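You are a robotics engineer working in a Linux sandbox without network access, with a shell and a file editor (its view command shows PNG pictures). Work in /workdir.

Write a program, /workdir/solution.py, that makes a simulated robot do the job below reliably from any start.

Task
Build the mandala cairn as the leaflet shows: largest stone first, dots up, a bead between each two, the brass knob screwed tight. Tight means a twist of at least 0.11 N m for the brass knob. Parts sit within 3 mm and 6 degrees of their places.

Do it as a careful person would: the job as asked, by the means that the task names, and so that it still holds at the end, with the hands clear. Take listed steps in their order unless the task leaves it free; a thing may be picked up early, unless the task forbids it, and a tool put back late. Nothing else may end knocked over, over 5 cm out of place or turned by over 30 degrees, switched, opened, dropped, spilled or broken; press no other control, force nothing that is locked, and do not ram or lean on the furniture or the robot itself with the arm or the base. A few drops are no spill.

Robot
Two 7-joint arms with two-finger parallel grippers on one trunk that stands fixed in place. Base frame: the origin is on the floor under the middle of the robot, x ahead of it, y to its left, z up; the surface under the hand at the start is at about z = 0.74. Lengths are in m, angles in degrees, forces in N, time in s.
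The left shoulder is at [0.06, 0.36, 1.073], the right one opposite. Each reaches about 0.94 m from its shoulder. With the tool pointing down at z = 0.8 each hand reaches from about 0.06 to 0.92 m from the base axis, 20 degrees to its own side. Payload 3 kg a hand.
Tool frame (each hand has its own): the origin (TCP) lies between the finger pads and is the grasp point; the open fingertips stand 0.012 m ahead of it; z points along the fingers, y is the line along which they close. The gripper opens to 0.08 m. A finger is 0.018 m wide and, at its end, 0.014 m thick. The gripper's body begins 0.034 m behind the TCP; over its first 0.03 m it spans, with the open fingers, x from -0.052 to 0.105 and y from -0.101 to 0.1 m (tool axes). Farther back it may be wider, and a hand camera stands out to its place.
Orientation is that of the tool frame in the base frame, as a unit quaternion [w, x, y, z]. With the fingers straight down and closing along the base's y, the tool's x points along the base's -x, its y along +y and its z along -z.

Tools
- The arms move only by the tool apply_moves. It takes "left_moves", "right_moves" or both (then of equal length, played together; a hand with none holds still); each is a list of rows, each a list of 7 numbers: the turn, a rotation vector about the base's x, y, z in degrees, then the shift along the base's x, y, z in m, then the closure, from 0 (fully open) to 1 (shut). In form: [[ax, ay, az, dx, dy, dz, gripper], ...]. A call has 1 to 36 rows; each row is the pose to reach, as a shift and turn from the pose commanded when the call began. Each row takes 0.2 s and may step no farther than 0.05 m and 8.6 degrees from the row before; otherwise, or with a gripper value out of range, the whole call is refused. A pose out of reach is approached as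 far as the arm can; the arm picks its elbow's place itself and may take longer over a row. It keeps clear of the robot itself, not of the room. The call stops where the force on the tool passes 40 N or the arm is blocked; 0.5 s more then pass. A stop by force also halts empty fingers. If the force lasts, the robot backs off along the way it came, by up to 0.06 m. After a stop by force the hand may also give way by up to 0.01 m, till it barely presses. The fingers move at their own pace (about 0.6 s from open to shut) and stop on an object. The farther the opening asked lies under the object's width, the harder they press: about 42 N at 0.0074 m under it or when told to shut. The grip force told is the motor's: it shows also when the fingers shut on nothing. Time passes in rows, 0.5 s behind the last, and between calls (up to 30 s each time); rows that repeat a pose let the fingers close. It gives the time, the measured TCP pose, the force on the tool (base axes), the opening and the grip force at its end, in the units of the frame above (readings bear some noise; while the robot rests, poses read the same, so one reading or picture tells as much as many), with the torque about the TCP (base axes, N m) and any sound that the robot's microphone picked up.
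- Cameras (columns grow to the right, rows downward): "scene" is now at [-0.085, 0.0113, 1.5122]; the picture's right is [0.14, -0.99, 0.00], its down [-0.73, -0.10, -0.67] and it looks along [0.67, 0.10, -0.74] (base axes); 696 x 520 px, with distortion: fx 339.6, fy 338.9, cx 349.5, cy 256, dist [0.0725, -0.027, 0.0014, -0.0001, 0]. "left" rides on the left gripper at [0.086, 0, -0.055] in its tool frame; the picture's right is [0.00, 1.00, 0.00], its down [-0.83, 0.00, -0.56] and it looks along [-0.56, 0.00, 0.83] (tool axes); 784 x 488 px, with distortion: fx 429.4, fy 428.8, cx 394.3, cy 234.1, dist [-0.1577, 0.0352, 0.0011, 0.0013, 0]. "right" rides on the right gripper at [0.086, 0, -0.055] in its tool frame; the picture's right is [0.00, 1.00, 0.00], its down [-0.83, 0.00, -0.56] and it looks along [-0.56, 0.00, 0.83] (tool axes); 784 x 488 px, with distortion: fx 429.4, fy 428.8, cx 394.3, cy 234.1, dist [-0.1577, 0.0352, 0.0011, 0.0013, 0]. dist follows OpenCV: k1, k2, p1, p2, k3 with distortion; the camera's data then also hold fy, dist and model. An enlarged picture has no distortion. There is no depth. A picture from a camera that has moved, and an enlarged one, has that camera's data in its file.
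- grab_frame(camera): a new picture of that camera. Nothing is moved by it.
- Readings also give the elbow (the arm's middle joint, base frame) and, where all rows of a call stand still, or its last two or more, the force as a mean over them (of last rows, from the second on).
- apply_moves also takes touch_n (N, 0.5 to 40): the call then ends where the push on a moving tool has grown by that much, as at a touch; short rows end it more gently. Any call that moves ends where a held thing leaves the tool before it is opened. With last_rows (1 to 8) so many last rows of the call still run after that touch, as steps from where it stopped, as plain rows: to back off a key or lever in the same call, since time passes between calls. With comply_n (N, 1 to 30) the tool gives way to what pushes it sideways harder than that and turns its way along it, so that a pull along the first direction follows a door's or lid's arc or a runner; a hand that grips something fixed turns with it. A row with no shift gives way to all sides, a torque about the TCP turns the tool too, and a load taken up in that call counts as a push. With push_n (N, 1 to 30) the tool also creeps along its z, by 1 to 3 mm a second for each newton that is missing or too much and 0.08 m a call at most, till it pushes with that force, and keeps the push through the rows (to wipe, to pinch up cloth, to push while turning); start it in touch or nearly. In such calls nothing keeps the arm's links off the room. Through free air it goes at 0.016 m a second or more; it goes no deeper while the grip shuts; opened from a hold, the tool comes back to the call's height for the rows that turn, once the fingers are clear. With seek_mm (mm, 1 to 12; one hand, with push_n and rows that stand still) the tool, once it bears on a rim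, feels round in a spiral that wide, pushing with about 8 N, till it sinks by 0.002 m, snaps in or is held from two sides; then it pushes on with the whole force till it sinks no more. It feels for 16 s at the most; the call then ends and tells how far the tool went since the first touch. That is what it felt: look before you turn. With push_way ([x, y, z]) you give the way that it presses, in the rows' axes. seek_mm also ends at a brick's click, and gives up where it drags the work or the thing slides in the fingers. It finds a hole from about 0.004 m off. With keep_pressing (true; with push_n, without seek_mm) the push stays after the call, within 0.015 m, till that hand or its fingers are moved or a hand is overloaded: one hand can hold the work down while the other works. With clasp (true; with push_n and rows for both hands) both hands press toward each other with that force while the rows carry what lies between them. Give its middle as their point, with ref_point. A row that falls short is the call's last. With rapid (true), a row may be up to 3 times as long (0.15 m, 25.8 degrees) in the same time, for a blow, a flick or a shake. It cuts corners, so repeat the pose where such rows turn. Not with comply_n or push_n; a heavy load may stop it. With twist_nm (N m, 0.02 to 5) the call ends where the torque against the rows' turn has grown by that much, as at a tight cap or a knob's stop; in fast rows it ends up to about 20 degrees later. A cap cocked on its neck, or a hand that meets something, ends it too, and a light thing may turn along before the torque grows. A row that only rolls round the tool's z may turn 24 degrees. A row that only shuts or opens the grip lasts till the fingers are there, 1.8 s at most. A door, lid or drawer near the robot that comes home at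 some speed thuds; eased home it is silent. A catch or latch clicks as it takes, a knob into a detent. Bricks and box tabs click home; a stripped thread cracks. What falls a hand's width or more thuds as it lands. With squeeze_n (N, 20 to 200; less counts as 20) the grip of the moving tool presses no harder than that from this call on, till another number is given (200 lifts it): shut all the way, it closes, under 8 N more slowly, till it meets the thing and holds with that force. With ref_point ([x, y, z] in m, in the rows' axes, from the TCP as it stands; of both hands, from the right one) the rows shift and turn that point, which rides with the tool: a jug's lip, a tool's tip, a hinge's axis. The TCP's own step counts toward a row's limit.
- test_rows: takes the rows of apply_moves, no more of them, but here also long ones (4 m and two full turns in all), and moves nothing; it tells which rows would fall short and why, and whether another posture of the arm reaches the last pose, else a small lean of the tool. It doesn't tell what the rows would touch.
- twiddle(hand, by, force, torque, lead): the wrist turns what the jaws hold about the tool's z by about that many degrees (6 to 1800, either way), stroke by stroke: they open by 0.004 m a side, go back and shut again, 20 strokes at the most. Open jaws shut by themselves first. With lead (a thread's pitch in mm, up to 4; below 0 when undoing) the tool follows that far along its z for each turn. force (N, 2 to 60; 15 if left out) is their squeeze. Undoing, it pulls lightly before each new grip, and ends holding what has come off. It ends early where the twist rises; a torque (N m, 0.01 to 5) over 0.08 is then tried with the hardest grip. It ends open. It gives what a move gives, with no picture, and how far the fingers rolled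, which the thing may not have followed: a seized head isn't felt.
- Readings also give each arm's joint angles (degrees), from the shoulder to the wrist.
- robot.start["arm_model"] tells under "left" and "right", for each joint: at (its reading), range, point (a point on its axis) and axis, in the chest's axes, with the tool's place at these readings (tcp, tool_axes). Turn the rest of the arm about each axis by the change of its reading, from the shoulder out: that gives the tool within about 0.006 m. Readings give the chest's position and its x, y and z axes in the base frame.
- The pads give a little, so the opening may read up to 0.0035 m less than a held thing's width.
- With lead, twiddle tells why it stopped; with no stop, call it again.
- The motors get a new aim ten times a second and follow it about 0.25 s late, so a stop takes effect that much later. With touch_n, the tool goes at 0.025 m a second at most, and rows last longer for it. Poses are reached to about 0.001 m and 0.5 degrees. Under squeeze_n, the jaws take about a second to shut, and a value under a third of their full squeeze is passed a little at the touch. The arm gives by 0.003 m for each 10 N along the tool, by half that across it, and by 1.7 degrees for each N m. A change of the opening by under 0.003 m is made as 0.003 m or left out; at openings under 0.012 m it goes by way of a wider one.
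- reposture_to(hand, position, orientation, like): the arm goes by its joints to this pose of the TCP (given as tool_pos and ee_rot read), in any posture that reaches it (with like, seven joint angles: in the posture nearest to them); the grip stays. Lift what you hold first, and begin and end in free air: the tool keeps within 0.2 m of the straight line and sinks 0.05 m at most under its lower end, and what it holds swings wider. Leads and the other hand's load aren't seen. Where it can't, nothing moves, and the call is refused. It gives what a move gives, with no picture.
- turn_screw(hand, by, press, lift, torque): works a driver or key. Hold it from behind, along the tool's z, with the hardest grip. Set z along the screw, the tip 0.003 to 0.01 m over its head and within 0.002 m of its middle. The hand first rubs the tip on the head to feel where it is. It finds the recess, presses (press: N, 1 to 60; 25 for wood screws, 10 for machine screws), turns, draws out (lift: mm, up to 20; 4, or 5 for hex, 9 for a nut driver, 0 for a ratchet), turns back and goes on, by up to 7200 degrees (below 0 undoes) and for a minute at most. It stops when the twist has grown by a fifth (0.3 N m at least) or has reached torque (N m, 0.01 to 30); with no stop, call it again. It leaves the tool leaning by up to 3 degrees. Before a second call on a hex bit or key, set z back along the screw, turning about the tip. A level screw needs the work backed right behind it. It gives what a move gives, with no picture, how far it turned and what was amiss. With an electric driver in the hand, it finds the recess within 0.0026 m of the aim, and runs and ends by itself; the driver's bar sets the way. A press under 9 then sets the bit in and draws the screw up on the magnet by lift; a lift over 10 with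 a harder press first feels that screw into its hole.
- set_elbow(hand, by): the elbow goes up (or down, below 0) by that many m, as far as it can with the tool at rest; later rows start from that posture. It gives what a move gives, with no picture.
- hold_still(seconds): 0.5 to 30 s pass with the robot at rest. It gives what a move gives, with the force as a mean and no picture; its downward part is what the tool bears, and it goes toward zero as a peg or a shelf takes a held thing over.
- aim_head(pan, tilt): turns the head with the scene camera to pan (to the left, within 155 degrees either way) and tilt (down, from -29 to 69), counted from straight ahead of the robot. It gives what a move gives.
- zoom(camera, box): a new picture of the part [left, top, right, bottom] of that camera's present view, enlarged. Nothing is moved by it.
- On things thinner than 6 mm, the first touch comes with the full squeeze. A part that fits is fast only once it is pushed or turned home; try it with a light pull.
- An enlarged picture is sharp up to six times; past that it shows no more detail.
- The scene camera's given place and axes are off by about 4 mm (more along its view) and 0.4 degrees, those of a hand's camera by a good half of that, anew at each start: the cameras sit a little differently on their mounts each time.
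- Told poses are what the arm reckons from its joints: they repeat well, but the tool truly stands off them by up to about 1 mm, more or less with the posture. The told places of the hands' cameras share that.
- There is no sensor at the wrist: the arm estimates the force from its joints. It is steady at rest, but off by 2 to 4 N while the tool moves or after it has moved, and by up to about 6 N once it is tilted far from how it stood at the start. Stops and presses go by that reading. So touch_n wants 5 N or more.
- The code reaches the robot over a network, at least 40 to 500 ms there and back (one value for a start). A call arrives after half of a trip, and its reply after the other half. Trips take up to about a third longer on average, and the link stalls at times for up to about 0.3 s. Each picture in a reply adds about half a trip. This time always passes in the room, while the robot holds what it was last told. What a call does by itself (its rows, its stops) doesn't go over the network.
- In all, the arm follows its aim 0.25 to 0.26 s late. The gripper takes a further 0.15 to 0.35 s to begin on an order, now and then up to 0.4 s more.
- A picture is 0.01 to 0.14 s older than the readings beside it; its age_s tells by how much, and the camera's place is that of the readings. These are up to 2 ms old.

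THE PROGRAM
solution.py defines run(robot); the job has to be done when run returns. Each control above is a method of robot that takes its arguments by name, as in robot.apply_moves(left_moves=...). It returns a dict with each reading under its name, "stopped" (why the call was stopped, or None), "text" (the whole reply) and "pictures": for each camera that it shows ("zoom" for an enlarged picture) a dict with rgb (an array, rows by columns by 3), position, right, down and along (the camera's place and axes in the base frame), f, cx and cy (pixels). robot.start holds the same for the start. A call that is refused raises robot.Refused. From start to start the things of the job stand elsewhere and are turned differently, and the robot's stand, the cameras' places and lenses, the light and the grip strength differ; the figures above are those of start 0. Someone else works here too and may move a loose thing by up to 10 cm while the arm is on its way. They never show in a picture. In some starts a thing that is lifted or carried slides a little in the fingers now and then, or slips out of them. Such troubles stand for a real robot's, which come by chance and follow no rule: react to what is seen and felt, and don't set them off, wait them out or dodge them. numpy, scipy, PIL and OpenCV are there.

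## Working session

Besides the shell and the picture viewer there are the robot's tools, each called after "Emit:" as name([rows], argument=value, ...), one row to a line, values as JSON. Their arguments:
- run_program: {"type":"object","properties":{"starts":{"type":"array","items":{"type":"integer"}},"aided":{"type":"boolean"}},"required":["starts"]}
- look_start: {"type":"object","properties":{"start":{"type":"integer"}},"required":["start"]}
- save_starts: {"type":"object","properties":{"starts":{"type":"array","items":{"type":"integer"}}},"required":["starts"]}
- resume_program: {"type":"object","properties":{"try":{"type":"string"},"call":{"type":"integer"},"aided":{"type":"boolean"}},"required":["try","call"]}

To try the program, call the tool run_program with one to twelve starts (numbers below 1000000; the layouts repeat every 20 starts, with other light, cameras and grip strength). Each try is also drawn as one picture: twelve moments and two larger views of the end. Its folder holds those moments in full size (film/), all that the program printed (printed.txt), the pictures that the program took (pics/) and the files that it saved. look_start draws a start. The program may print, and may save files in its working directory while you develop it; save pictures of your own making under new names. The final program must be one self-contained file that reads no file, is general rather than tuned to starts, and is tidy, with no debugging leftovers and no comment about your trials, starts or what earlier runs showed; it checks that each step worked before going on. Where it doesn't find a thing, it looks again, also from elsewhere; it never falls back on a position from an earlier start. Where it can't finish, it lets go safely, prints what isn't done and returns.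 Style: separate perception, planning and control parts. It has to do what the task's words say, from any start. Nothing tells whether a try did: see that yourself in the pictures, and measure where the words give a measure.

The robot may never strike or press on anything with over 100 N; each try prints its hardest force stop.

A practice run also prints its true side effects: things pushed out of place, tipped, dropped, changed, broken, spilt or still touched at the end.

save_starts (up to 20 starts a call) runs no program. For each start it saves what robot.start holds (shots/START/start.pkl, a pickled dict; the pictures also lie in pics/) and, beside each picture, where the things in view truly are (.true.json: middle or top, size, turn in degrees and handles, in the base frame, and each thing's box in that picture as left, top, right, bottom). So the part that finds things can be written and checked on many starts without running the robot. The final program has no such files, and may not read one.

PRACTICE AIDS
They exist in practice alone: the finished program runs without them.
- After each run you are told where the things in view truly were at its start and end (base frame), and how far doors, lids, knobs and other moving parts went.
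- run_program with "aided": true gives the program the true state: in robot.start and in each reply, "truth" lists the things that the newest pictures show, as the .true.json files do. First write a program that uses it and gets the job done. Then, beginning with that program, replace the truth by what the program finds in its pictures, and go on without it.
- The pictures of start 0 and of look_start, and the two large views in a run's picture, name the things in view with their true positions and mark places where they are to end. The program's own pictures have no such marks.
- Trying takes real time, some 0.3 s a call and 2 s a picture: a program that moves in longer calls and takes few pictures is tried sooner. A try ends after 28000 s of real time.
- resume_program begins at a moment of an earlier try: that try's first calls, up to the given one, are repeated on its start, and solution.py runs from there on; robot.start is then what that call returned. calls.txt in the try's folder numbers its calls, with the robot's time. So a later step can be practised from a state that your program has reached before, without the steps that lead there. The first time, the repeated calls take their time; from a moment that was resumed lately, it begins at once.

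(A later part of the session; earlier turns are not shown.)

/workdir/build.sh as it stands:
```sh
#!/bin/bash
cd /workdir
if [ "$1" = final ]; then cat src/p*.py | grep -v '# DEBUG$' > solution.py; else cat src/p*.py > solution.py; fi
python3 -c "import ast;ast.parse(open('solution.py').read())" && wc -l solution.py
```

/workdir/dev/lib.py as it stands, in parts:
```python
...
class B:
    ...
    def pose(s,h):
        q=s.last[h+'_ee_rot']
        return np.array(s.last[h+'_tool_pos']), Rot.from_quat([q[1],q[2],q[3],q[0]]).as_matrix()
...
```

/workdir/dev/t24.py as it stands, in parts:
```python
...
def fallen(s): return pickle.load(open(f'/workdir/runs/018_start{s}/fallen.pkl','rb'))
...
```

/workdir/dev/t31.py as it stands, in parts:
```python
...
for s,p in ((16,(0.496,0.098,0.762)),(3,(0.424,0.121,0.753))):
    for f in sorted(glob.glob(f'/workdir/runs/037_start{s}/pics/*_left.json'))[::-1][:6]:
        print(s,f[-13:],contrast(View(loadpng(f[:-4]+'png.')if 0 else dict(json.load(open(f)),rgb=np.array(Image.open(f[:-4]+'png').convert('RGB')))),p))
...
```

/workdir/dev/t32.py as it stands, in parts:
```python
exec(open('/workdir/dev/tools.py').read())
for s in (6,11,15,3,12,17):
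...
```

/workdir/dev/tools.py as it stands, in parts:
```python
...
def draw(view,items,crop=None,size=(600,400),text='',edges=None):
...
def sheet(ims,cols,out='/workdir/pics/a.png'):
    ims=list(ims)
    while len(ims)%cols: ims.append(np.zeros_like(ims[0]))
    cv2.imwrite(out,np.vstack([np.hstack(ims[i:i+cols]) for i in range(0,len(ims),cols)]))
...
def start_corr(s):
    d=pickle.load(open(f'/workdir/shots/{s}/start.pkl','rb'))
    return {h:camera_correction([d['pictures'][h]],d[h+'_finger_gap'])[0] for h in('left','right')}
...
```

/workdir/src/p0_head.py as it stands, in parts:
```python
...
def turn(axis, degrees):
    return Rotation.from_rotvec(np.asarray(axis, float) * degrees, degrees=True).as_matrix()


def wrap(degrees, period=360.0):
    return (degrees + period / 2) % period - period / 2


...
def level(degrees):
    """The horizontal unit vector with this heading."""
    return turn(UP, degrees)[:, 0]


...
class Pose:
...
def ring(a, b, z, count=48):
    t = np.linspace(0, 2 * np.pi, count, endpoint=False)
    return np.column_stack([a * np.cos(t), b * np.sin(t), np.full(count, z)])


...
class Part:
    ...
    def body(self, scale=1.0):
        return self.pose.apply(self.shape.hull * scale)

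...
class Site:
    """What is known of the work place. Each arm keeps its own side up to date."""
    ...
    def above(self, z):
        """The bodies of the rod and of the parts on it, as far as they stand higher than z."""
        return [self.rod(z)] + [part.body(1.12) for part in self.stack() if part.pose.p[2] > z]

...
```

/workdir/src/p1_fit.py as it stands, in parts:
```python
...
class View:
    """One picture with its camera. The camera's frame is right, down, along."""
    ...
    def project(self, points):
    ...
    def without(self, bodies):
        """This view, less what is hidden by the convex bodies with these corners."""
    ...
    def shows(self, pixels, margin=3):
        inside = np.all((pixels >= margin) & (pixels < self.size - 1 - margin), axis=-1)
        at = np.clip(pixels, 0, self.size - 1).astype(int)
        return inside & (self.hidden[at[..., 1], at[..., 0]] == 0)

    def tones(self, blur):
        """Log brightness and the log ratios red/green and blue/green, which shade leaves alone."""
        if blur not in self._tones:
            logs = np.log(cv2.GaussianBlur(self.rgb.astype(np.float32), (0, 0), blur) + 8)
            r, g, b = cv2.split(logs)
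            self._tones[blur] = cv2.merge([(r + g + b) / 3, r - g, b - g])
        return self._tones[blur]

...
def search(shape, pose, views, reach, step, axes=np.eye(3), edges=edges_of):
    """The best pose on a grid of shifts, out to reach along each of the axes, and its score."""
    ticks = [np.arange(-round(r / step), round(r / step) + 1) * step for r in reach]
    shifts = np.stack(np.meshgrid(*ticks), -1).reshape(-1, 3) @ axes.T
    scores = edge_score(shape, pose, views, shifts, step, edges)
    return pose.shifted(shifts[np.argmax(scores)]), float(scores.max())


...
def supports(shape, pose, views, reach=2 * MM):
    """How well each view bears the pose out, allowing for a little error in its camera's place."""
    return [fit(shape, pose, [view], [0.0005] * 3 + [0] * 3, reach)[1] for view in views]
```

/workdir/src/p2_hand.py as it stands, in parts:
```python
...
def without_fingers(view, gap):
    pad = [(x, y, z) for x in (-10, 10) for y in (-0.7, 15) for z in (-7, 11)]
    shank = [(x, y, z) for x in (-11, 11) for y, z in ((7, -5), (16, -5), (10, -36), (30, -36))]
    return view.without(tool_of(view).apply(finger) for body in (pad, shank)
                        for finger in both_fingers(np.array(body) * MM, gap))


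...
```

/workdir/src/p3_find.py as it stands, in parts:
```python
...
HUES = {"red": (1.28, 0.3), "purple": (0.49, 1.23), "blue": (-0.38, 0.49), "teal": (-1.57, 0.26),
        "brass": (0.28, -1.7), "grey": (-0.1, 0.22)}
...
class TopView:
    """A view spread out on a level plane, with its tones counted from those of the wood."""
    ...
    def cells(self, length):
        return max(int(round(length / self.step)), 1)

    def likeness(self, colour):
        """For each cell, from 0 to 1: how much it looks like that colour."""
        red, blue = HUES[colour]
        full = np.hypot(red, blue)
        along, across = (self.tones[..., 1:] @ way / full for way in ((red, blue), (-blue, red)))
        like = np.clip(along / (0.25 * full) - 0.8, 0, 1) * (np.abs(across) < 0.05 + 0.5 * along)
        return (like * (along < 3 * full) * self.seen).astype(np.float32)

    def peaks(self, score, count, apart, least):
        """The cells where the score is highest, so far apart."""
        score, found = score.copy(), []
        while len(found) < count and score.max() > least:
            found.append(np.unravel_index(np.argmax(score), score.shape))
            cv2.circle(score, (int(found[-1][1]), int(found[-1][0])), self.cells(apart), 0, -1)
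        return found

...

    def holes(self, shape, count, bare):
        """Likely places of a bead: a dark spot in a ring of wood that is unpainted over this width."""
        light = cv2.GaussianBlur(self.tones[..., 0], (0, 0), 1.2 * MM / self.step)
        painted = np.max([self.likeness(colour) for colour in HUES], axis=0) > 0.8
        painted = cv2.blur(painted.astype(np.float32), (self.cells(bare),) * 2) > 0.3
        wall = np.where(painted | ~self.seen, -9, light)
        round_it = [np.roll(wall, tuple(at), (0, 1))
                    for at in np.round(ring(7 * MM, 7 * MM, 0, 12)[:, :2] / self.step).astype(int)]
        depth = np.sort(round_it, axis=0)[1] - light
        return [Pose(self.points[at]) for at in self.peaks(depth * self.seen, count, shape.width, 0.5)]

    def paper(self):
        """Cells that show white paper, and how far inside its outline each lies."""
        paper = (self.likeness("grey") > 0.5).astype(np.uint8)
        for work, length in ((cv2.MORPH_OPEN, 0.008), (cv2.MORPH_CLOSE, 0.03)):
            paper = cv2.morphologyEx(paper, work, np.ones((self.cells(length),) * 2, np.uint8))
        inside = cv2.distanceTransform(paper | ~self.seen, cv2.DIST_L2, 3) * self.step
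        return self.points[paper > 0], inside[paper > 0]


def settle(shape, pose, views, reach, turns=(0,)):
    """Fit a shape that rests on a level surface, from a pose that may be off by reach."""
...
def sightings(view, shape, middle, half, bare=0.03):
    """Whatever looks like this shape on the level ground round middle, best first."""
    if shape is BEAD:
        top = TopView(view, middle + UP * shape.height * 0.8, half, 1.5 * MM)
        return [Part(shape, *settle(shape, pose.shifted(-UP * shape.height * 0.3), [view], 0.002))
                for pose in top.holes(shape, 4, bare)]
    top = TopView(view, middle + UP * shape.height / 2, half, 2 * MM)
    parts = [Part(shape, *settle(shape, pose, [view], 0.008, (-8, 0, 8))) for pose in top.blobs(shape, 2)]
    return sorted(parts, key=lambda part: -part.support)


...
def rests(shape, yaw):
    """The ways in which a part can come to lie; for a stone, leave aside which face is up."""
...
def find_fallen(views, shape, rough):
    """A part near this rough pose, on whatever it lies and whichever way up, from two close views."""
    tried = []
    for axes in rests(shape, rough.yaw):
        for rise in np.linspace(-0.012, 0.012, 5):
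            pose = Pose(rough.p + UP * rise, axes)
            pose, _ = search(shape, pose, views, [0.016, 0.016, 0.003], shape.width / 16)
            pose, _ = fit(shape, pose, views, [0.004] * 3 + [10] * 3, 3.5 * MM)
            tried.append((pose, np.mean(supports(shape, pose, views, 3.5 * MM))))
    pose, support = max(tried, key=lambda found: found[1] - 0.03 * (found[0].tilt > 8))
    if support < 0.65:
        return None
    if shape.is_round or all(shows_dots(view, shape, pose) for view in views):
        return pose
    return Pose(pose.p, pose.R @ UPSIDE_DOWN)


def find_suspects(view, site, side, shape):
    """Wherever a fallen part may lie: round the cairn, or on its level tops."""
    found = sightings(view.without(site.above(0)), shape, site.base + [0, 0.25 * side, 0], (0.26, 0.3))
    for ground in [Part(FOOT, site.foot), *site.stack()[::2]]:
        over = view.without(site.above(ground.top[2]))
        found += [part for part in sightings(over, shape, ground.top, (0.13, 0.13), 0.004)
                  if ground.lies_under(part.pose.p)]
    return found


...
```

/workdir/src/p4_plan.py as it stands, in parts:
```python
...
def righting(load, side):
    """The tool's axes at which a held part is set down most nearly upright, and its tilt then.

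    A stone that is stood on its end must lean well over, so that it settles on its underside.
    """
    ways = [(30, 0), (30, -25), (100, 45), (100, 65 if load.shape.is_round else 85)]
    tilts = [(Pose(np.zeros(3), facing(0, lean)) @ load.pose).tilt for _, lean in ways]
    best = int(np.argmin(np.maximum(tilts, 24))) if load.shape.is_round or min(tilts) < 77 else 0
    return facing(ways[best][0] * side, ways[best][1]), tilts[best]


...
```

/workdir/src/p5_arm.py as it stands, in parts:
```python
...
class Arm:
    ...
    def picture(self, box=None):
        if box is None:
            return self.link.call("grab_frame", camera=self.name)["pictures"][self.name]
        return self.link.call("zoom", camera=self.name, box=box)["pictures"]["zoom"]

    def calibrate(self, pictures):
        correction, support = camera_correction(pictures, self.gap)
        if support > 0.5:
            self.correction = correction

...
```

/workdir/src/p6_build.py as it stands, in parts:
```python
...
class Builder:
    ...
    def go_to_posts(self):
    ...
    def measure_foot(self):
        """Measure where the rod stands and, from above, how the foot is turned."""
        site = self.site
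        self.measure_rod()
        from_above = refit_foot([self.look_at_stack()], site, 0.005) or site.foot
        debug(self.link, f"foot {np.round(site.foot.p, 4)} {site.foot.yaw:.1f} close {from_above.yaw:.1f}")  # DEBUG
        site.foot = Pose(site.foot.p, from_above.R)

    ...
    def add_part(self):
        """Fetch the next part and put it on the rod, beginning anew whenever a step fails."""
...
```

```bash
cd /workdir && python3 - <<'EOF'
p='src/p3_find.py'; s=open(p).read()
a=s.index('    def holes('); b=s.index('    def paper(')
s=s[:a]+'''    def painted(self, width):
        """The cells round which, over this width, something else than wood shows."""
        painted = np.max([self.likeness(colour) for colour in HUES], axis=0) > 0.8
        return (cv2.blur(painted.astype(np.float32), (self.cells(width),) * 2) > 0.3) | ~self.seen

    def round_about(self, values, radius):
        """For twelve directions: the value that each cell has beside it at this distance."""
        shifts = np.round(ring(radius, radius, 0, 12)[:, :2] / self.step).astype(int)
        return np.array([np.roll(values, tuple(shift), (0, 1)) for shift in shifts])

    def holes(self, shape, count, bare):
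        """Likely places of a bead: a dark spot in a ring of wood that is unpainted over this width."""
        light = cv2.GaussianBlur(self.tones[..., 0], (0, 0), 1.2 * MM / self.step)
        wall = self.round_about(np.where(self.painted(bare), -9, light), 7 * MM)
        depth = np.sort(wall, axis=0)[1] - light
        return [Pose(self.points[at]) for at in self.peaks(depth * self.seen, count, shape.width, 0.5)]

    def lumps(self, shape, count):
        """Likely places of a bead whose hole is turned away: wood with an outline all round it."""
        light = cv2.GaussianBlur(self.tones[..., 0], (0, 0), 1 * MM / self.step)
        rings = [self.round_about(light, radius * MM) for radius in (5, 8, 11, 14)]
        steps = np.abs(np.diff(rings, axis=0)).max(0)
        score = np.sort(steps / (steps + 0.05), axis=0)[:8].mean(0) * ~self.painted(0.02)
        return [self.points[at] for at in self.peaks(score, count, shape.width, 0.3)]

'''+s[b:]
s=s.replace('''    if shape is BEAD:
        return [np.eye(3)]
    if shape is KNOB:
        return [np.eye(3), UPSIDE_DOWN] + [turn(level(way), 90) for way in range(0, 360, 45)]
''','''    if shape.is_round:
        on_its_side = [turn(level(way), 90) for way in range(0, 360, 45)]
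        return [np.eye(3), *on_its_side] + [UPSIDE_DOWN] * (shape is KNOB)
''')
s=s.replace('''def find_suspects(view, site, side, shape):
    """Wherever a fallen part may lie: round the cairn, or on its level tops."""
    found = sightings(view.without(site.above(0)), shape, site.base + [0, 0.25 * side, 0], (0.26, 0.3))
''','''def rolled_beads(view, middle, half):
    """Whatever looks like a bead that lies on its side on the ground round middle."""
    top = TopView(view, middle + UP * BEAD.width / 2, half, 1.5 * MM)
    parts = [Part(BEAD, *settle(BEAD, Pose(place, turn((1, 0, 0), 90)), [view], 0.004, range(0, 360, 30)))
             for place in top.lumps(BEAD, 8)]
    return [part for part in parts if part.support > 0.6]


def find_suspects(view, site, side, shape):
    """Wherever a fallen part may lie: round the cairn, or on its level tops."""
    clear, middle, half = view.without(site.above(0)), site.base + [0, 0.25 * side, 0], (0.26, 0.3)
    found = sightings(clear, shape, middle, half)
    if shape is BEAD:
        found += [part for part in rolled_beads(clear, middle, half)
                  if all(np.linalg.norm(part.pose.p - other.pose.p) > 0.015 for other in found)]
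''')
open(p,'w').write(s)
EOF
cat > dev/t33.py <<'EOF'
exec(open('/workdir/dev/tools.py').read())
def load(f): return dict(json.load(open(f)),rgb=np.array(Image.open(f[:-4]+'png').convert('RGB')))
ims=[]
for s,foot,p in ((16,(.462,.009),(0.496,0.098,0.76)),(3,(.613,.058),(0.424,0.121,0.751))):
    site=Site(Pose(np.array([*foot,.763]),turn(UP,90)),threaded=5); C=start_corr(s)
    fs=sorted(glob.glob(f'/workdir/runs/037_start{s}/pics/*_left.json')+glob.glob(f'/workdir/runs/037_start{s}/pics/*_right.json'))[::-1][:9]
    for f in fs:
        h='left' if 'left' in f else 'right'; side=LEFT if h=='left' else RIGHT
        v=without_fingers(View(load(f),C[h]),0.08).without(site.above(0)); t0=time.time()
        middle,half=site.base+[0,.25*side,0],(0.26,0.3)
        top=TopView(v,middle+UP*0.011,half,1.5*MM); places=top.lumps(BEAD,8)
        parts=[Part(BEAD,*settle(BEAD,Pose(q,turn((1,0,0),90)),[v],0.004,range(0,360,30))) for q in places]
        print(s,f[-14:],bool(v.shows(v.project(np.array(p)))),f"{time.time()-t0:.1f}s",' '.join(('*' if np.linalg.norm((q.pose.p-p)[:2])<0.015 else '')+f"{q.support:.2f}" for q in parts))
        if len(ims)<20 and (fs.index(f) in (0,1,4)): ims.append(draw(v,[(BEAD,q.pose) for q in parts],size=(640,400),text=f[-14:]))
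sheet(ims,2)
EOF
python3 dev/t33.py
```

```text
16 671_right.json False 0.3s 0.50 0.49 0.33 0.91 0.39 0.49 0.27 0.49
16 667_right.json True 0.3s 0.52 0.42 0.50 0.43 0.41 0.53 0.23 0.37
16 664_right.json False 0.3s 0.83 0.84 0.52 0.34 0.35 0.55 0.57 0.53
16 /660_left.json True 0.3s 0.56 *0.48 0.50 0.48 0.41 0.67 0.49 0.35
16 /656_left.json True 0.3s *0.45 0.77 0.43 0.46 0.50 0.59 0.51 0.59
16 /653_left.json True 0.4s 0.70 0.73 0.32 0.70 *0.77 0.51 0.53 0.54
16 650_right.json False 0.3s 0.56 0.49 0.93 0.26 0.42 0.32 0.36 0.32
16 /649_left.json True 0.3s *0.64 0.77 0.49 0.62 0.54 0.34 0.30 0.61
16 646_right.json False 0.3s 0.52 0.61 0.30 0.74 0.35 0.36 0.59 0.54
3 794_right.json False 0.3s 0.54 0.63 0.39 0.46 0.39 0.50 0.41 0.78
3 790_right.json True 0.3s 0.62 0.36 0.52 0.41 0.59 0.46 0.53 0.29
3 787_right.json True 0.3s *0.58 0.56 0.92 0.53 0.31 0.51 0.53 0.49
3 /783_left.json False 0.3s 0.60 0.74 0.41 0.52 0.36 0.33 0.61 0.36
3 /779_left.json True 0.4s 0.67 *0.79 0.48 0.39 0.34 0.43 0.44 0.37
3 /776_left.json True 0.3s 0.72 0.41 0.27 0.32 0.58 *0.66 0.48 0.29
3 773_right.json False 0.3s 0.42 0.71 0.81 0.37 0.34 0.35 0.36 0.32
3 /772_left.json True 0.3s 0.66 0.56 0.30 0.41 0.30 0.34 0.47 0.28
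3 769_right.json False 0.3s 0.42 0.44 0.43 0.43 0.50 0.76 0.37 0.36
```

View /workdir/pics/a.png

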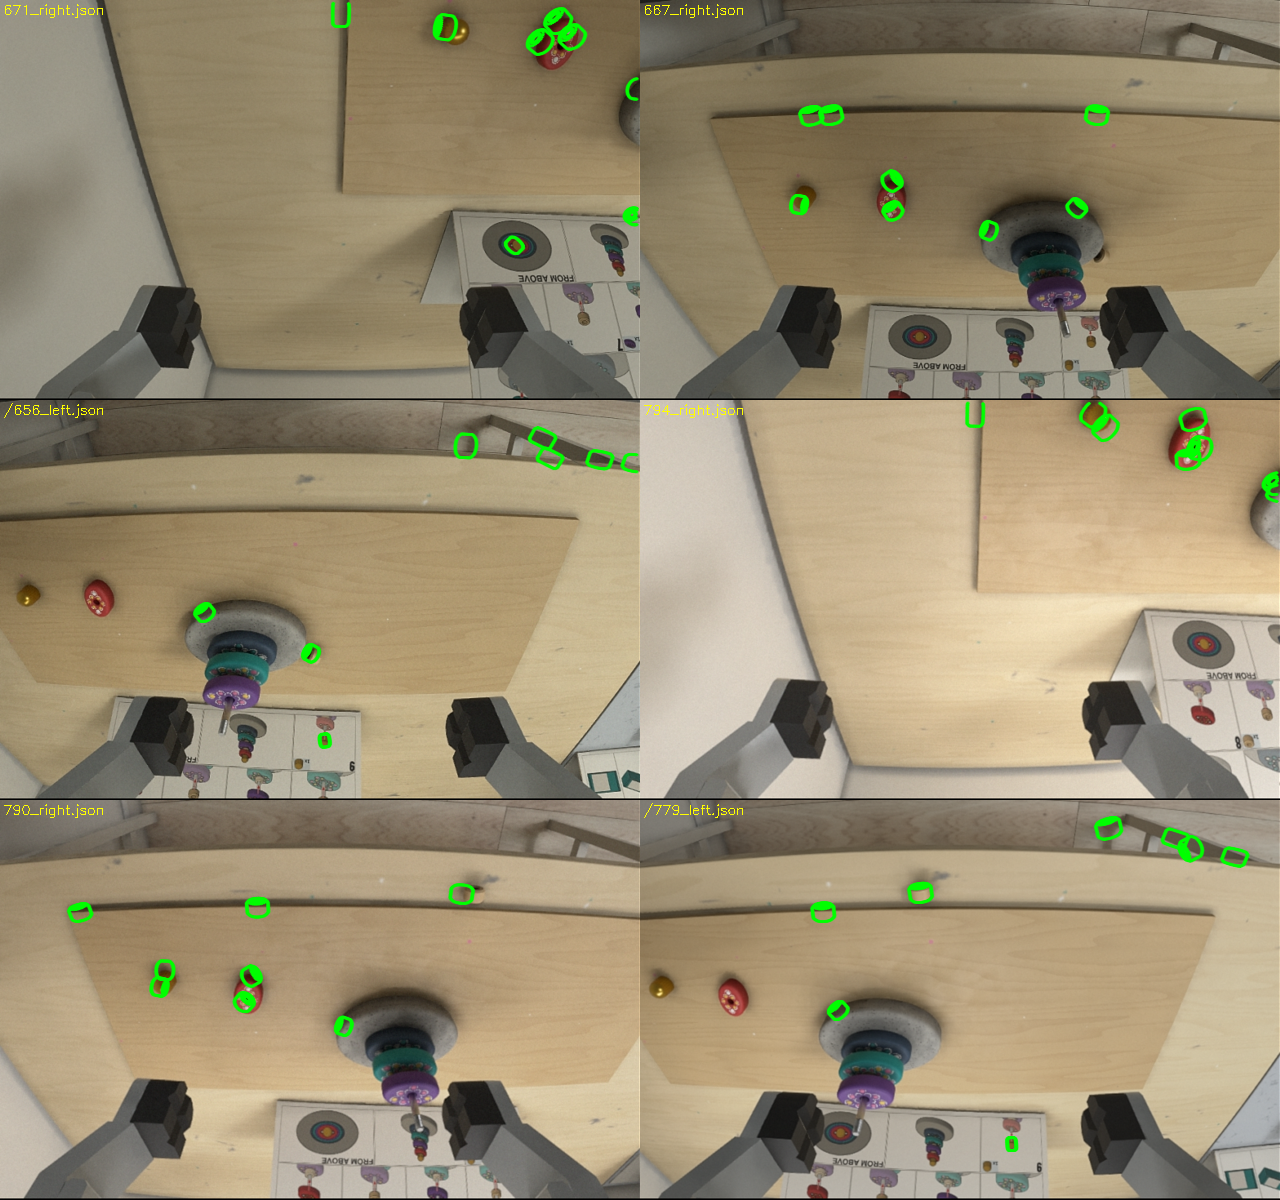

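```bash
cd /workdir && cat > dev/t33.py <<'EOF'
exec(open('/workdir/dev/tools.py').read())
def load(f): return dict(json.load(open(f)),rgb=np.array(Image.open(f[:-4]+'png').convert('RGB')))
def score_of(top,low,c,radii):
    tones=cv2.GaussianBlur(top.tones,(0,0),1*MM/top.step)
    wood=((np.linalg.norm(tones[...,1:],axis=-1)<0.17)&top.seen).astype(np.float32)
    rings=[top.round_about(tones[...,0],r*MM) for r in radii]
    steps=np.abs(np.diff(rings,axis=0)).max(0)
    sc=np.sort(steps/(steps+c),axis=0)[:low].mean(0)
    inner=top.round_about(wood,6*MM).mean(0); outer=top.round_about(wood,24*MM).mean(0)
    return sc*(inner>0.8)*(outer>0.6)*(tones[...,0]>-0.6)
cases=[]
for s,foot,p in ((16,(.462,.009),(0.496,0.098,0.76)),(3,(.613,.058),(0.424,0.121,0.751))):
    site=Site(Pose(np.array([*foot,.763]),turn(UP,90)),threaded=5); C=start_corr(s)
    fs=sorted(glob.glob(f'/workdir/runs/037_start{s}/pics/*_left.json')+glob.glob(f'/workdir/runs/037_start{s}/pics/*_right.json'))[::-1][:9]
    for f in fs:
        h='left' if 'left' in f else 'right'; side=LEFT if h=='left' else RIGHT
        v=without_fingers(View(load(f),C[h]),0.08).without(site.above(0)+[Part(FOOT,site.foot).body()])
        top=TopView(v,site.base+[0,.25*side,0.011],(0.26,0.3),1.5*MM)
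        cases.append((s,f,v,top,np.array(p)))
for low,c,radii in ((8,.05,(5,8,11,14)),(4,.05,(5,8,11,14)),(4,.05,(6,9.5,13)),(6,.05,(6,9.5,13)),(3,.05,(4,7,10,13,16))):
    print('----',low,c,radii)
    for s,f,v,top,p in cases:
        sc=score_of(top,low,c,radii); at=top.peaks(sc,5,0.022,0.1)
        if 'left' in f or low==8: print(s,f[-14:-5],' '.join(('*' if np.linalg.norm((top.points[a]-p)[:2])<0.018 else '')+f"{sc[a]:.2f}" for a in at))
EOF
python3 dev/t33.py
```

```text
---- 8 0.05 (5, 8, 11, 14)
16 671_right 0.70 0.70 0.68 0.68 0.67
16 667_right 0.70 0.68 0.68 0.66 0.66
16 664_right 0.69 0.66 0.64 0.64 0.61
16 /660_left 0.73 *0.73 0.69 0.68 0.68
16 /656_left *0.74 0.73 0.72 0.71 0.68
16 /653_left *0.73 0.62 0.60 0.55 0.55
16 650_right 0.68 0.65 0.64 0.64 0.63
16 /649_left *0.72 0.69 0.68 0.68 0.66
16 646_right 0.76 0.70 0.70 0.68 0.67
3 794_right 0.83 0.62 0.62 0.61 0.60
3 790_right 0.74 0.70 0.69 0.68 0.67
3 787_right 0.71 0.70 0.63 0.61 0.60
3 /783_left 0.68 0.67 0.65 0.64 0.64
3 /779_left 0.80 *0.78 0.71 0.68 0.68
3 /776_left *0.70 0.70 0.66 0.65 0.65
3 773_right 0.72 0.71 0.68 0.68 0.67
3 /772_left *0.74 0.71 0.68 0.66 0.66
3 769_right 0.84 0.65 0.62 0.60 0.58
---- 4 0.05 (5, 8, 11, 14)
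16 /660_left *0.68 0.64 0.63 0.61 0.59
16 /656_left *0.72 0.64 0.63 0.62 0.61
16 /653_left *0.68 0.55 0.52 0.51 0.51
16 /649_left *0.69 0.63 0.62 0.61 0.59
3 /783_left 0.63 0.59 0.58 0.58 0.58
3 /779_left 0.75 *0.72 0.64 0.62 0.58
3 /776_left *0.64 0.59 0.57 0.56 0.55
3 /772_left *0.70 0.64 0.62 0.59 0.58
---- 4 0.05 (6, 9.5, 13)
16 /660_left *0.71 0.63 0.63 0.61 0.60
16 /656_left *0.73 0.64 0.62 0.59 0.59
16 /653_left *0.71 0.45 0.45 0.45 0.45
16 /649_left *0.71 0.62 0.61 0.61 0.59
3 /783_left 0.64 0.61 0.60 0.59 0.56
3 /779_left 0.73 *0.71 0.62 0.58 0.57
3 /776_left *0.67 0.63 0.58 0.57 0.56
3 /772_left *0.69 0.61 0.60 0.59 0.59
---- 6 0.05 (6, 9.5, 13)
16 /660_left *0.73 0.68 0.68 0.66 0.64
16 /656_left *0.75 0.69 0.66 0.65 0.64
16 /653_left *0.73 0.54 0.50 0.50 0.49
16 /649_left *0.72 0.64 0.63 0.62 0.61
3 /783_left 0.66 0.65 0.63 0.62 0.62
3 /779_left 0.77 *0.75 0.64 0.61 0.61
3 /776_left *0.69 0.69 0.64 0.60 0.58
3 /772_left *0.72 0.65 0.64 0.63 0.61
---- 3 0.05 (4, 7, 10, 13, 16)
16 /660_left *0.68 0.63 0.61 0.60 0.58
16 /656_left *0.72 0.70 0.68 0.66 0.62
16 /653_left *0.69 0.63 0.57 0.55 0.53
16 /649_left *0.70 0.64 0.63 0.63 0.60
3 /783_left 0.65 0.61 0.61 0.60 0.58
3 /779_left 0.72 0.72 *0.70 0.64 0.63
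3 /776_left *0.67 0.64 0.59 0.58 0.56
3 /772_left 0.72 0.68 0.61 0.61 0.59
```

```bash
cd /workdir && python3 - <<'EOF'
p='src/p3_find.py'; s=open(p).read()
a=s.index('    def painted('); b=s.index('    def paper(')
s=s[:a]+'''    def round_about(self, values, radius):
        """For twelve directions: the value that each cell has beside it at this distance."""
        shifts = np.round(ring(radius, radius, 0, 12)[:, :2] / self.step).astype(int)
        return np.array([np.roll(values, tuple(shift), (0, 1)) for shift in shifts])

    def holes(self, shape, count, bare):
        """Likely places of a bead: a dark spot in a ring of wood that is unpainted over this width."""
        light = cv2.GaussianBlur(self.tones[..., 0], (0, 0), 1.2 * MM / self.step)
        painted = np.max([self.likeness(colour) for colour in HUES], axis=0) > 0.8
        painted = cv2.blur(painted.astype(np.float32), (self.cells(bare),) * 2) > 0.3
        wall = self.round_about(np.where(painted | ~self.seen, -9, light), 7 * MM)
        depth = np.sort(wall, axis=0)[1] - light
        return [Pose(self.points[at]) for at in self.peaks(depth * self.seen, count, shape.width, 0.5)]

    def lumps(self, shape, count):
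        """Likely places of a bead on its side: wood on wood, with an outline all the way round."""
        tones = cv2.GaussianBlur(self.tones, (0, 0), 1 * MM / self.step)
        wood = (np.linalg.norm(tones[..., 1:], axis=-1) < 0.17) & self.seen
        within, beside = (self.round_about(wood, radius * MM).mean(0) for radius in (6, 24))
        rings = [self.round_about(tones[..., 0], radius * MM) for radius in (6, 9.5, 13)]
        weakest = np.sort(np.abs(np.diff(rings, axis=0)).max(0), axis=0)[:4].mean(0)
        score = weakest * (within > 0.8) * (beside > 0.6) * (tones[..., 0] > -0.6)
        return [Pose(self.points[at]) for at in self.peaks(score, count, shape.width, 0.06)]

'''+s[b:]
a=s.index('def rolled_beads('); b=s.index('    for ground in [Part(FOOT')
s=s[:a]+'''def find_suspects(view, site, side, shape):
    """Wherever a fallen part may lie: round the cairn, or on its level tops."""
    clear, middle, half = view.without(site.above(0)), site.base + [0, 0.25 * side, 0], (0.26, 0.3)
    found = sightings(clear, shape, middle, half)
    if shape is BEAD:
        top = TopView(clear.without([Part(FOOT, site.foot).body()]), middle + UP * 0.011, half, 1.5 * MM)
        found += [Part(shape, pose, 0.0) for pose in top.lumps(shape, 2)]
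'''+s[b:]
open(p,'w').write(s)
EOF
cat > dev/t34.py <<'EOF'
exec(open('/workdir/dev/tools.py').read())
def load(f): return dict(json.load(open(f)),rgb=np.array(Image.open(f[:-4]+'png').convert('RGB')))
for s,foot,p in ((16,(.462,.009),(0.496,0.098,0.76)),(3,(.613,.058),(0.424,0.121,0.751))):
    site=Site(Pose(np.array([*foot,.763]),turn(UP,90)),threaded=5); C=start_corr(s)
    for f in sorted(glob.glob(f'/workdir/runs/037_start{s}/pics/*_left.json'))[::-1][:4]:
        v=without_fingers(View(load(f),C['left']),0.08)
        print(s,f[-14:-5],[('*' if np.linalg.norm((q.pose.p-p)[:2])<0.018 else '')+str(np.round(q.pose.p,3)) for q in find_suspects(v,site,LEFT,BEAD)])
for f in sorted(glob.glob('/workdir/runs/03[89]*/side.pkl')+glob.glob('/workdir/runs/0*/fallen.pkl')):
    d=pickle.load(open(f,'rb'))
    for c in d['close']:
        if 'bead' not in c['truth']['name'] or not c['pics']: continue
        t0=time.time()
        views=[without_fingers(View(p,Pose(d['corr'][c['side']])),0.08) for p in c['pics']]
        pose=find_fallen(views,BEAD,Pose(c['rough']))
        print(f.split('/')[-2],c['truth']['tilt'],pose and f"{np.round((pose.p-c['truth']['centre'])*1000,1)} tilt {pose.tilt:.0f}",f"{time.time()-t0:.1f}s")
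EOF
python3 dev/t34.py; grep -n "42[5-9]\.\|41[5-9]\.\|42[0-4]\." runs/037_start16/calls.txt | head -12; awk '$2>=636 && $2<=645' runs/037_start3/calls.txt
```

```text
16 /660_left ['[ 0.631 -0.035  0.76 ]', '*[0.496 0.093 0.76 ]']
16 /656_left ['*[0.487 0.099 0.76 ]', '[0.211 0.307 0.76 ]']
16 /653_left ['*[0.495 0.096 0.76 ]']
16 /649_left ['*[0.487 0.103 0.76 ]', '[0.619 0.124 0.76 ]']
3 /783_left ['[0.821 0.077 0.76 ]', '[0.824 0.127 0.76 ]']
3 /779_left ['[0.364 0.35  0.76 ]', '*[0.424 0.122 0.76 ]']
3 /776_left ['[0.821 0.136 0.76 ]', '*[0.425 0.128 0.76 ]']
3 /772_left ['*[0.422 0.137 0.76 ]', '[0.758 0.014 0.76 ]']
018_start1 0 [ 1.  -0.4  0.1] tilt 1 13.6s
018_start2 0 [-0.7  0.  -0.1] tilt 1 13.0s
018_start2 90 [-0.7  0.3 -0.5] tilt 90 12.6s
018_start3 0 [-1.1 -0.4  0.6] tilt 1 12.6s
018_start4 0 [-1.6  0.8  0.8] tilt 1 12.2s
018_start7 0 [ 0.4 -1.5  0.5] tilt 1 12.7s
018_start8 0 [ 0.7 -0.4  1.1] tilt 1 13.3s
018_start9 180 [-2.4  0.2  2.5] tilt 3 12.9s
018_start9 0 [0.8 0.8 0.9] tilt 1 12.7s
038_start106 0 [ 1.1 -0.6 -1.5] tilt 1 12.9s
038_start106 0 [-0.2  0.9  0.3] tilt 0 12.8s
038_start106 180 [-1.3  0.8  0.4] tilt 1 13.0s
038_start108 180 [-1.   0.4  0.8] tilt 2 12.4s
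038_start108 180 [ 1.3  2.2 -1.1] tilt 1 11.9s
038_start108 0 [-0.4  0.9  1.9] tilt 1 11.4s
038_start111 180 [ 1.1 -0.4  0.3] tilt 0 11.3s
038_start111 180 [ 0.3 -0.3  0.4] tilt 2 10.3s
038_start111 180 [0.8 0.2 0. ] tilt 2 9.3s
038_start115 180 [0.4 0.3 0.1] tilt 2 11.6s
038_start115 180 [ 0.9 -0.5 -0.3] tilt 1 12.9s
038_start115 180 [-0.1  0.2  1.3] tilt 1 11.3s
039_start106 0 [ 1.3  0.4 -1.3] tilt 1 12.1s
039_start106 0 [ 0.5  0.8 -0.1] tilt 2 11.8s
039_start106 0 [-0.4  1.  -0.4] tilt 2 12.5s
039_start111 0 [ 0.8  0.1 -0.1] tilt 1 12.8s
039_start111 0 [0.6 0.3 0.2] tilt 1 11.4s
039_start111 0 [0.2 0.3 1.1] tilt 1 11.8s
329:329 415.4 s apply_moves
330:330 416.8 s apply_moves
331:331 419.0 s apply_moves
332:332 420.4 s apply_moves
333:333 420.5 s zoom
334:334 422.7 s apply_moves
335:335 422.8 s zoom
336:336 424.5 s apply_moves
337:337 424.6 s grab_frame
338:338 425.7 s apply_moves
339:339 425.8 s grab_frame
340:340 427.3 s apply_moves
476 637.0 s apply_moves
477 638.0 s apply_moves
478 638.1 s grab_frame
479 639.6 s apply_moves
480 639.7 s zoom
481 641.2 s apply_moves
482 641.3 s zoom
483 643.2 s apply_moves
484 643.3 s grab_frame
485 644.8 s apply_moves
```

```bash
cd /workdir && python3 - <<'EOF'
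p='src/p3_find.py'; s=open(p).read()
s=s.replace('''            tried.append((pose, np.mean(supports(shape, pose, views, 3.5 * MM))))
''','''            tried.append((pose, np.mean(supports(shape, pose, views, 3.5 * MM))))
        if shape is BEAD and max(support for _, support in tried) > 0.8:
            break
''')
open(p,'w').write(s)
p='src/p4_plan.py'; s=open(p).read()
s=s.replace('''    best = int(np.argmin(np.maximum(tilts, 24)))''','''    if load.shape is BEAD:      # either end may be up
        tilts = [abs(wrap(tilt, 180)) for tilt in tilts]
    best = int(np.argmin(np.maximum(tilts, 24)))''')
open(p,'w').write(s)
EOF
cat > dev/t35.py <<'EOF'
exec(open('/workdir/dev/tools.py').read())
for f in sorted(glob.glob('/workdir/runs/038*/side.pkl')+glob.glob('/workdir/runs/0*/fallen.pkl')):
    d=pickle.load(open(f,'rb'))
    for c in d['close']:
        if 'bead' not in c['truth']['name'] or not c['pics']: continue
        views=[without_fingers(View(p,Pose(d['corr'][c['side']])),0.08) for p in c['pics']]
        out=[]
        for axes in rests(BEAD,0)[:9 if c['truth']['tilt']==90 else 2]:
            best=[]
            for rise in np.linspace(-0.012,0.012,5):
                pose,_=search(BEAD,Pose(c['rough']+UP*rise,axes),views,[0.016,0.016,0.003],BEAD.width/16)
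                pose,_=fit(BEAD,pose,views,[0.004]*3+[10]*3,3.5*MM); best.append((np.mean(supports(BEAD,pose,views,3.5*MM)),pose.tilt))
            out.append("%.2f/%.0f"%max(best))
        print(f.split('/')[-2],c['truth']['tilt'],*out)
EOF
python3 dev/t35.py
cat > dev/again.py <<'EOF'


def run(robot):
    pictures = {}
    for camera in ("scene", "left", "right"):
        reply = robot.grab_frame(camera=camera)
        pictures.update(reply["pictures"])
    readings = dict(robot.hold_still(seconds=0.5))
    readings["pictures"] = pictures
    robot.start = readings
    builder = Builder(robot)
    truth = robot.grab_frame(camera="scene")["truth"]
    foot = [x for x in truth if "cairn foot" in x["name"]][0]
    builder.site = site = Site(Pose(np.array([*foot["centre"][:2], 0.763]), turn(UP, foot["yaw"])), threaded=5)
    builder.go_to_posts()
    for arm in builder.arms.values():
        arm.calibrate([arm.picture()])
    builder.measure_foot()
    global ATTEMPTS
    ATTEMPTS = 5
    try:
        builder.add_part()
    except GiveUp as e:
        print(e)
    builder.go_to_posts()
EOF
./build.sh && cat dev/again.py >> solution.py
```

```text
018_start1 0 0.96/1 0.62/111
018_start2 0 0.97/1 0.56/90
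018_start2 90 0.39/5 0.76/85 0.44/88 0.47/96 0.43/80 0.85/90 0.48/92 0.47/92 0.44/99
018_start3 0 0.95/1 0.47/104
018_start4 0 0.96/1 0.52/87
018_start7 0 0.92/1 0.58/93
018_start8 0 0.94/1 0.62/113
018_start9 180 0.85/3 0.56/91
018_start9 0 0.95/1 0.45/91
038_start106 0 0.96/1 0.59/90
038_start106 0 0.94/0 0.52/94
038_start106 180 0.95/1 0.42/92
038_start108 180 0.91/2 0.55/90
038_start108 180 0.93/1 0.40/88
038_start108 0 0.93/1 0.40/91
038_start111 180 0.94/0 0.47/88
038_start111 180 0.91/2 0.61/109
038_start111 180 0.90/2 0.46/88
038_start115 180 0.90/2 0.52/90
038_start115 180 0.94/1 0.54/89
038_start115 180 0.95/1 0.49/90
1571 solution.py
```

Emit:
resume_program(try="037_start16", call=339, aided=true)

```text
start 16: the program ran to its end; ended at 562 s after 75 calls; force stops 0; side effects: none; picture: runs/041_start16/film.png
truly, at the start (base frame, m): drilled blue stone middle [0.403, 0.199, 0.759], turned -15.0 degrees; wooden bead middle [0.493, 0.214, 0.756], turned 153.0 degrees; drilled teal stone middle [0.493, -0.271, 0.758], turned 10.0 degrees; wooden bead middle [0.503, -0.181, 0.756], turned -90.0 degrees; drilled purple stone middle [0.508, 0.302, 0.758], turned -162.0 degrees; wooden bead middle [0.393, 0.289, 0.756], turned -90.0 degrees; drilled red stone middle [0.403, -0.181, 0.757], turned -10.0 degrees; brass knob middle [0.398, -0.291, 0.762], turned 12.0 degrees; cairn leaflet middle [0.728, -0.04, 0.873], turned -93.0 degrees; cairn foot middle [0.463, 0.009, 0.827], turned -90.0 degrees; cairn work board middle [0.443, 0.009, 0.744], turned -90.0 degrees
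truly, at the end (base frame, m): drilled blue stone middle [0.462, 0.009, 0.787], turned -90.0 degrees; wooden bead middle [0.463, 0.01, 0.869], turned -125.0 degrees; drilled teal stone middle [0.463, 0.009, 0.82], turned 91.0 degrees; drilled purple stone middle [0.462, 0.009, 0.853], turned 93.0 degrees; wooden bead middle [0.463, 0.01, 0.837], turned 32.0 degrees; drilled red stone middle [0.403, -0.181, 0.757], turned -10.0 degrees; brass knob middle [0.398, -0.291, 0.762], turned 12.0 degrees; cairn foot middle [0.463, 0.009, 0.827], turned -90.0 degrees; cairn work board middle [0.443, 0.009, 0.744], turned -90.0 degrees
 441.6 s  no bead is to be seen where a hand can take it
 480.4 s  the bead has to be laid right first
 559.3 s  the bead is on the rod
```

Emit:
resume_program(try="037_start3", call=484, aided=true)

```text
start 3: the program ran to its end; ended at 765 s after 71 calls; force stops 0; side effects: none; picture: runs/042_start3/film.png
truly, at the start (base frame, m): drilled blue stone middle [0.553, 0.249, 0.759], turned -15.0 degrees; wooden bead middle [0.64, 0.231, 0.756], turned -137.0 degrees; drilled teal stone middle [0.643, -0.221, 0.758], turned 10.0 degrees; wooden bead middle [0.653, -0.131, 0.756], turned -90.0 degrees; drilled purple stone middle [0.643, 0.339, 0.758], turned 5.0 degrees; wooden bead middle [0.528, 0.324, 0.756], turned -109.0 degrees; drilled red stone middle [0.553, -0.131, 0.757], turned -10.0 degrees; brass knob middle [0.535, -0.234, 0.762], turned -32.0 degrees; cairn foot middle [0.613, 0.059, 0.827], turned -90.0 degrees; cairn work board middle [0.593, 0.059, 0.744], turned -90.0 degrees
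truly, at the end (base frame, m): drilled blue stone middle [0.613, 0.057, 0.787], turned -90.0 degrees; wooden bead middle [0.613, 0.058, 0.837], turned -113.0 degrees; drilled teal stone middle [0.613, 0.057, 0.82], turned 91.0 degrees; drilled purple stone middle [0.613, 0.058, 0.853], turned -89.0 degrees; wooden bead middle [0.613, 0.057, 0.869], turned -60.0 degrees; drilled red stone middle [0.553, -0.131, 0.757], turned -10.0 degrees; brass knob middle [0.535, -0.234, 0.762], turned -32.0 degrees; cairn foot middle [0.613, 0.058, 0.827], turned -90.0 degrees; cairn work board middle [0.593, 0.059, 0.744], turned -90.0 degrees
 659.0 s  no bead is to be seen where a hand can take it
 686.7 s  the bead has to be laid right first
 761.0 s  the bead is on the rod
```

```bash
cd /workdir && grep -h "suspects\|examined\|take\|release\|STOPPED\|heard" runs/041_start16/debug.txt runs/042_start3/debug.txt | cut -c1-200; sed -i 's/on_its_side = \[turn(level(way), 90) for way in range(0, 360, 45)\]/on_its_side = [turn(level(way), 90) for way in range(0, 360, 30)]/' src/p3_find.py && ./build.sh && cat dev/stress.py >> solution.py
```

```text
 441.6 ## no bead is to be seen where a hand can take it
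 443.7 suspects 0.10 left [0.485 0.105 0.761] -0.04 left [ 0.608 -0.035  0.761] 0.30 right [ 0.377 -0.295  0.761] 0.16 right [ 0.605 -0.155  0.761]
 451.3 examined [ 0.377 -0.295  0.761] [ 0.3956 -0.2911  0.7629] tilt 98 way -178
 451.3 take bead [ 0.396 -0.291  0.763] -166 with right None
 464.9 examined [ 0.605 -0.155  0.761] None
 480.4 examined [0.485 0.105 0.761] [0.4982 0.0981 0.7584] tilt 89 way -122
 480.4 take bead [0.498 0.098 0.758] -31 with left yaw -122 lean -25 opening 0.046 width 0.022 room 0.015
 513.0 release [0.513 0.158 0.768] [ 0.12 -0.7  -0.71] tilt 159 short 0.0004 [29.4, 28.9, -12.6, 134.3, 100.3, 44.8, 26.4]
 522.6 suspects 0.84 left [0.511 0.16  0.757] 0.15 left [0.509 0.159 0.761] 0.44 left [0.689 0.45  0.761] -0.04 right [0.408 0.046 0.761] 0.32 right [ 0.398 -0.308  0.761]
 527.3 examined [0.511 0.16  0.757] [0.5121 0.159  0.7566] tilt 2 way -27
 527.3 take bead [0.512 0.159 0.757] 2 with left yaw 15 lean 0 opening 0.046 width 0.022 room 0.026
 659.0 ## no bead is to be seen where a hand can take it
 661.3 suspects 0.07 left [0.423 0.128 0.76 ] -0.04 left [0.759 0.02  0.76 ] 0.17 right [ 0.752 -0.114  0.76 ] -0.04 right [0.792 0.094 0.76 ]
 666.7 examined [ 0.752 -0.114  0.76 ] None
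 686.7 examined [0.423 0.128 0.76 ] [0.4233 0.1201 0.7514] tilt 91 way 4
 686.7 take bead [0.423 0.12  0.751] 151 with left yaw 4 lean 0 opening 0.046 width 0.022 room 0.101
 711.9 release [0.503 0.178 0.788] [ 0.16 -0.89 -0.42] tilt 156 short -0.0001 [-16.5, 31.7, 21.5, 136.9, 93.6, 52.0, 13.5]
 721.7 suspects 0.80 left [0.496 0.209 0.756] 0.15 left [0.492 0.21  0.76 ] 0.24 left [0.777 0.299 0.76 ] -0.04 right [0.792 0.094 0.76 ] 0.29 right [ 0.512 -0.233  0.76 ]
 726.8 examined [0.496 0.209 0.756] [0.4966 0.209  0.7558] tilt 1 way -0
 726.8 take bead [0.497 0.209 0.756] 0 with left yaw 15 lean 0 opening 0.046 width 0.022 room 0.036
1571 solution.py
```

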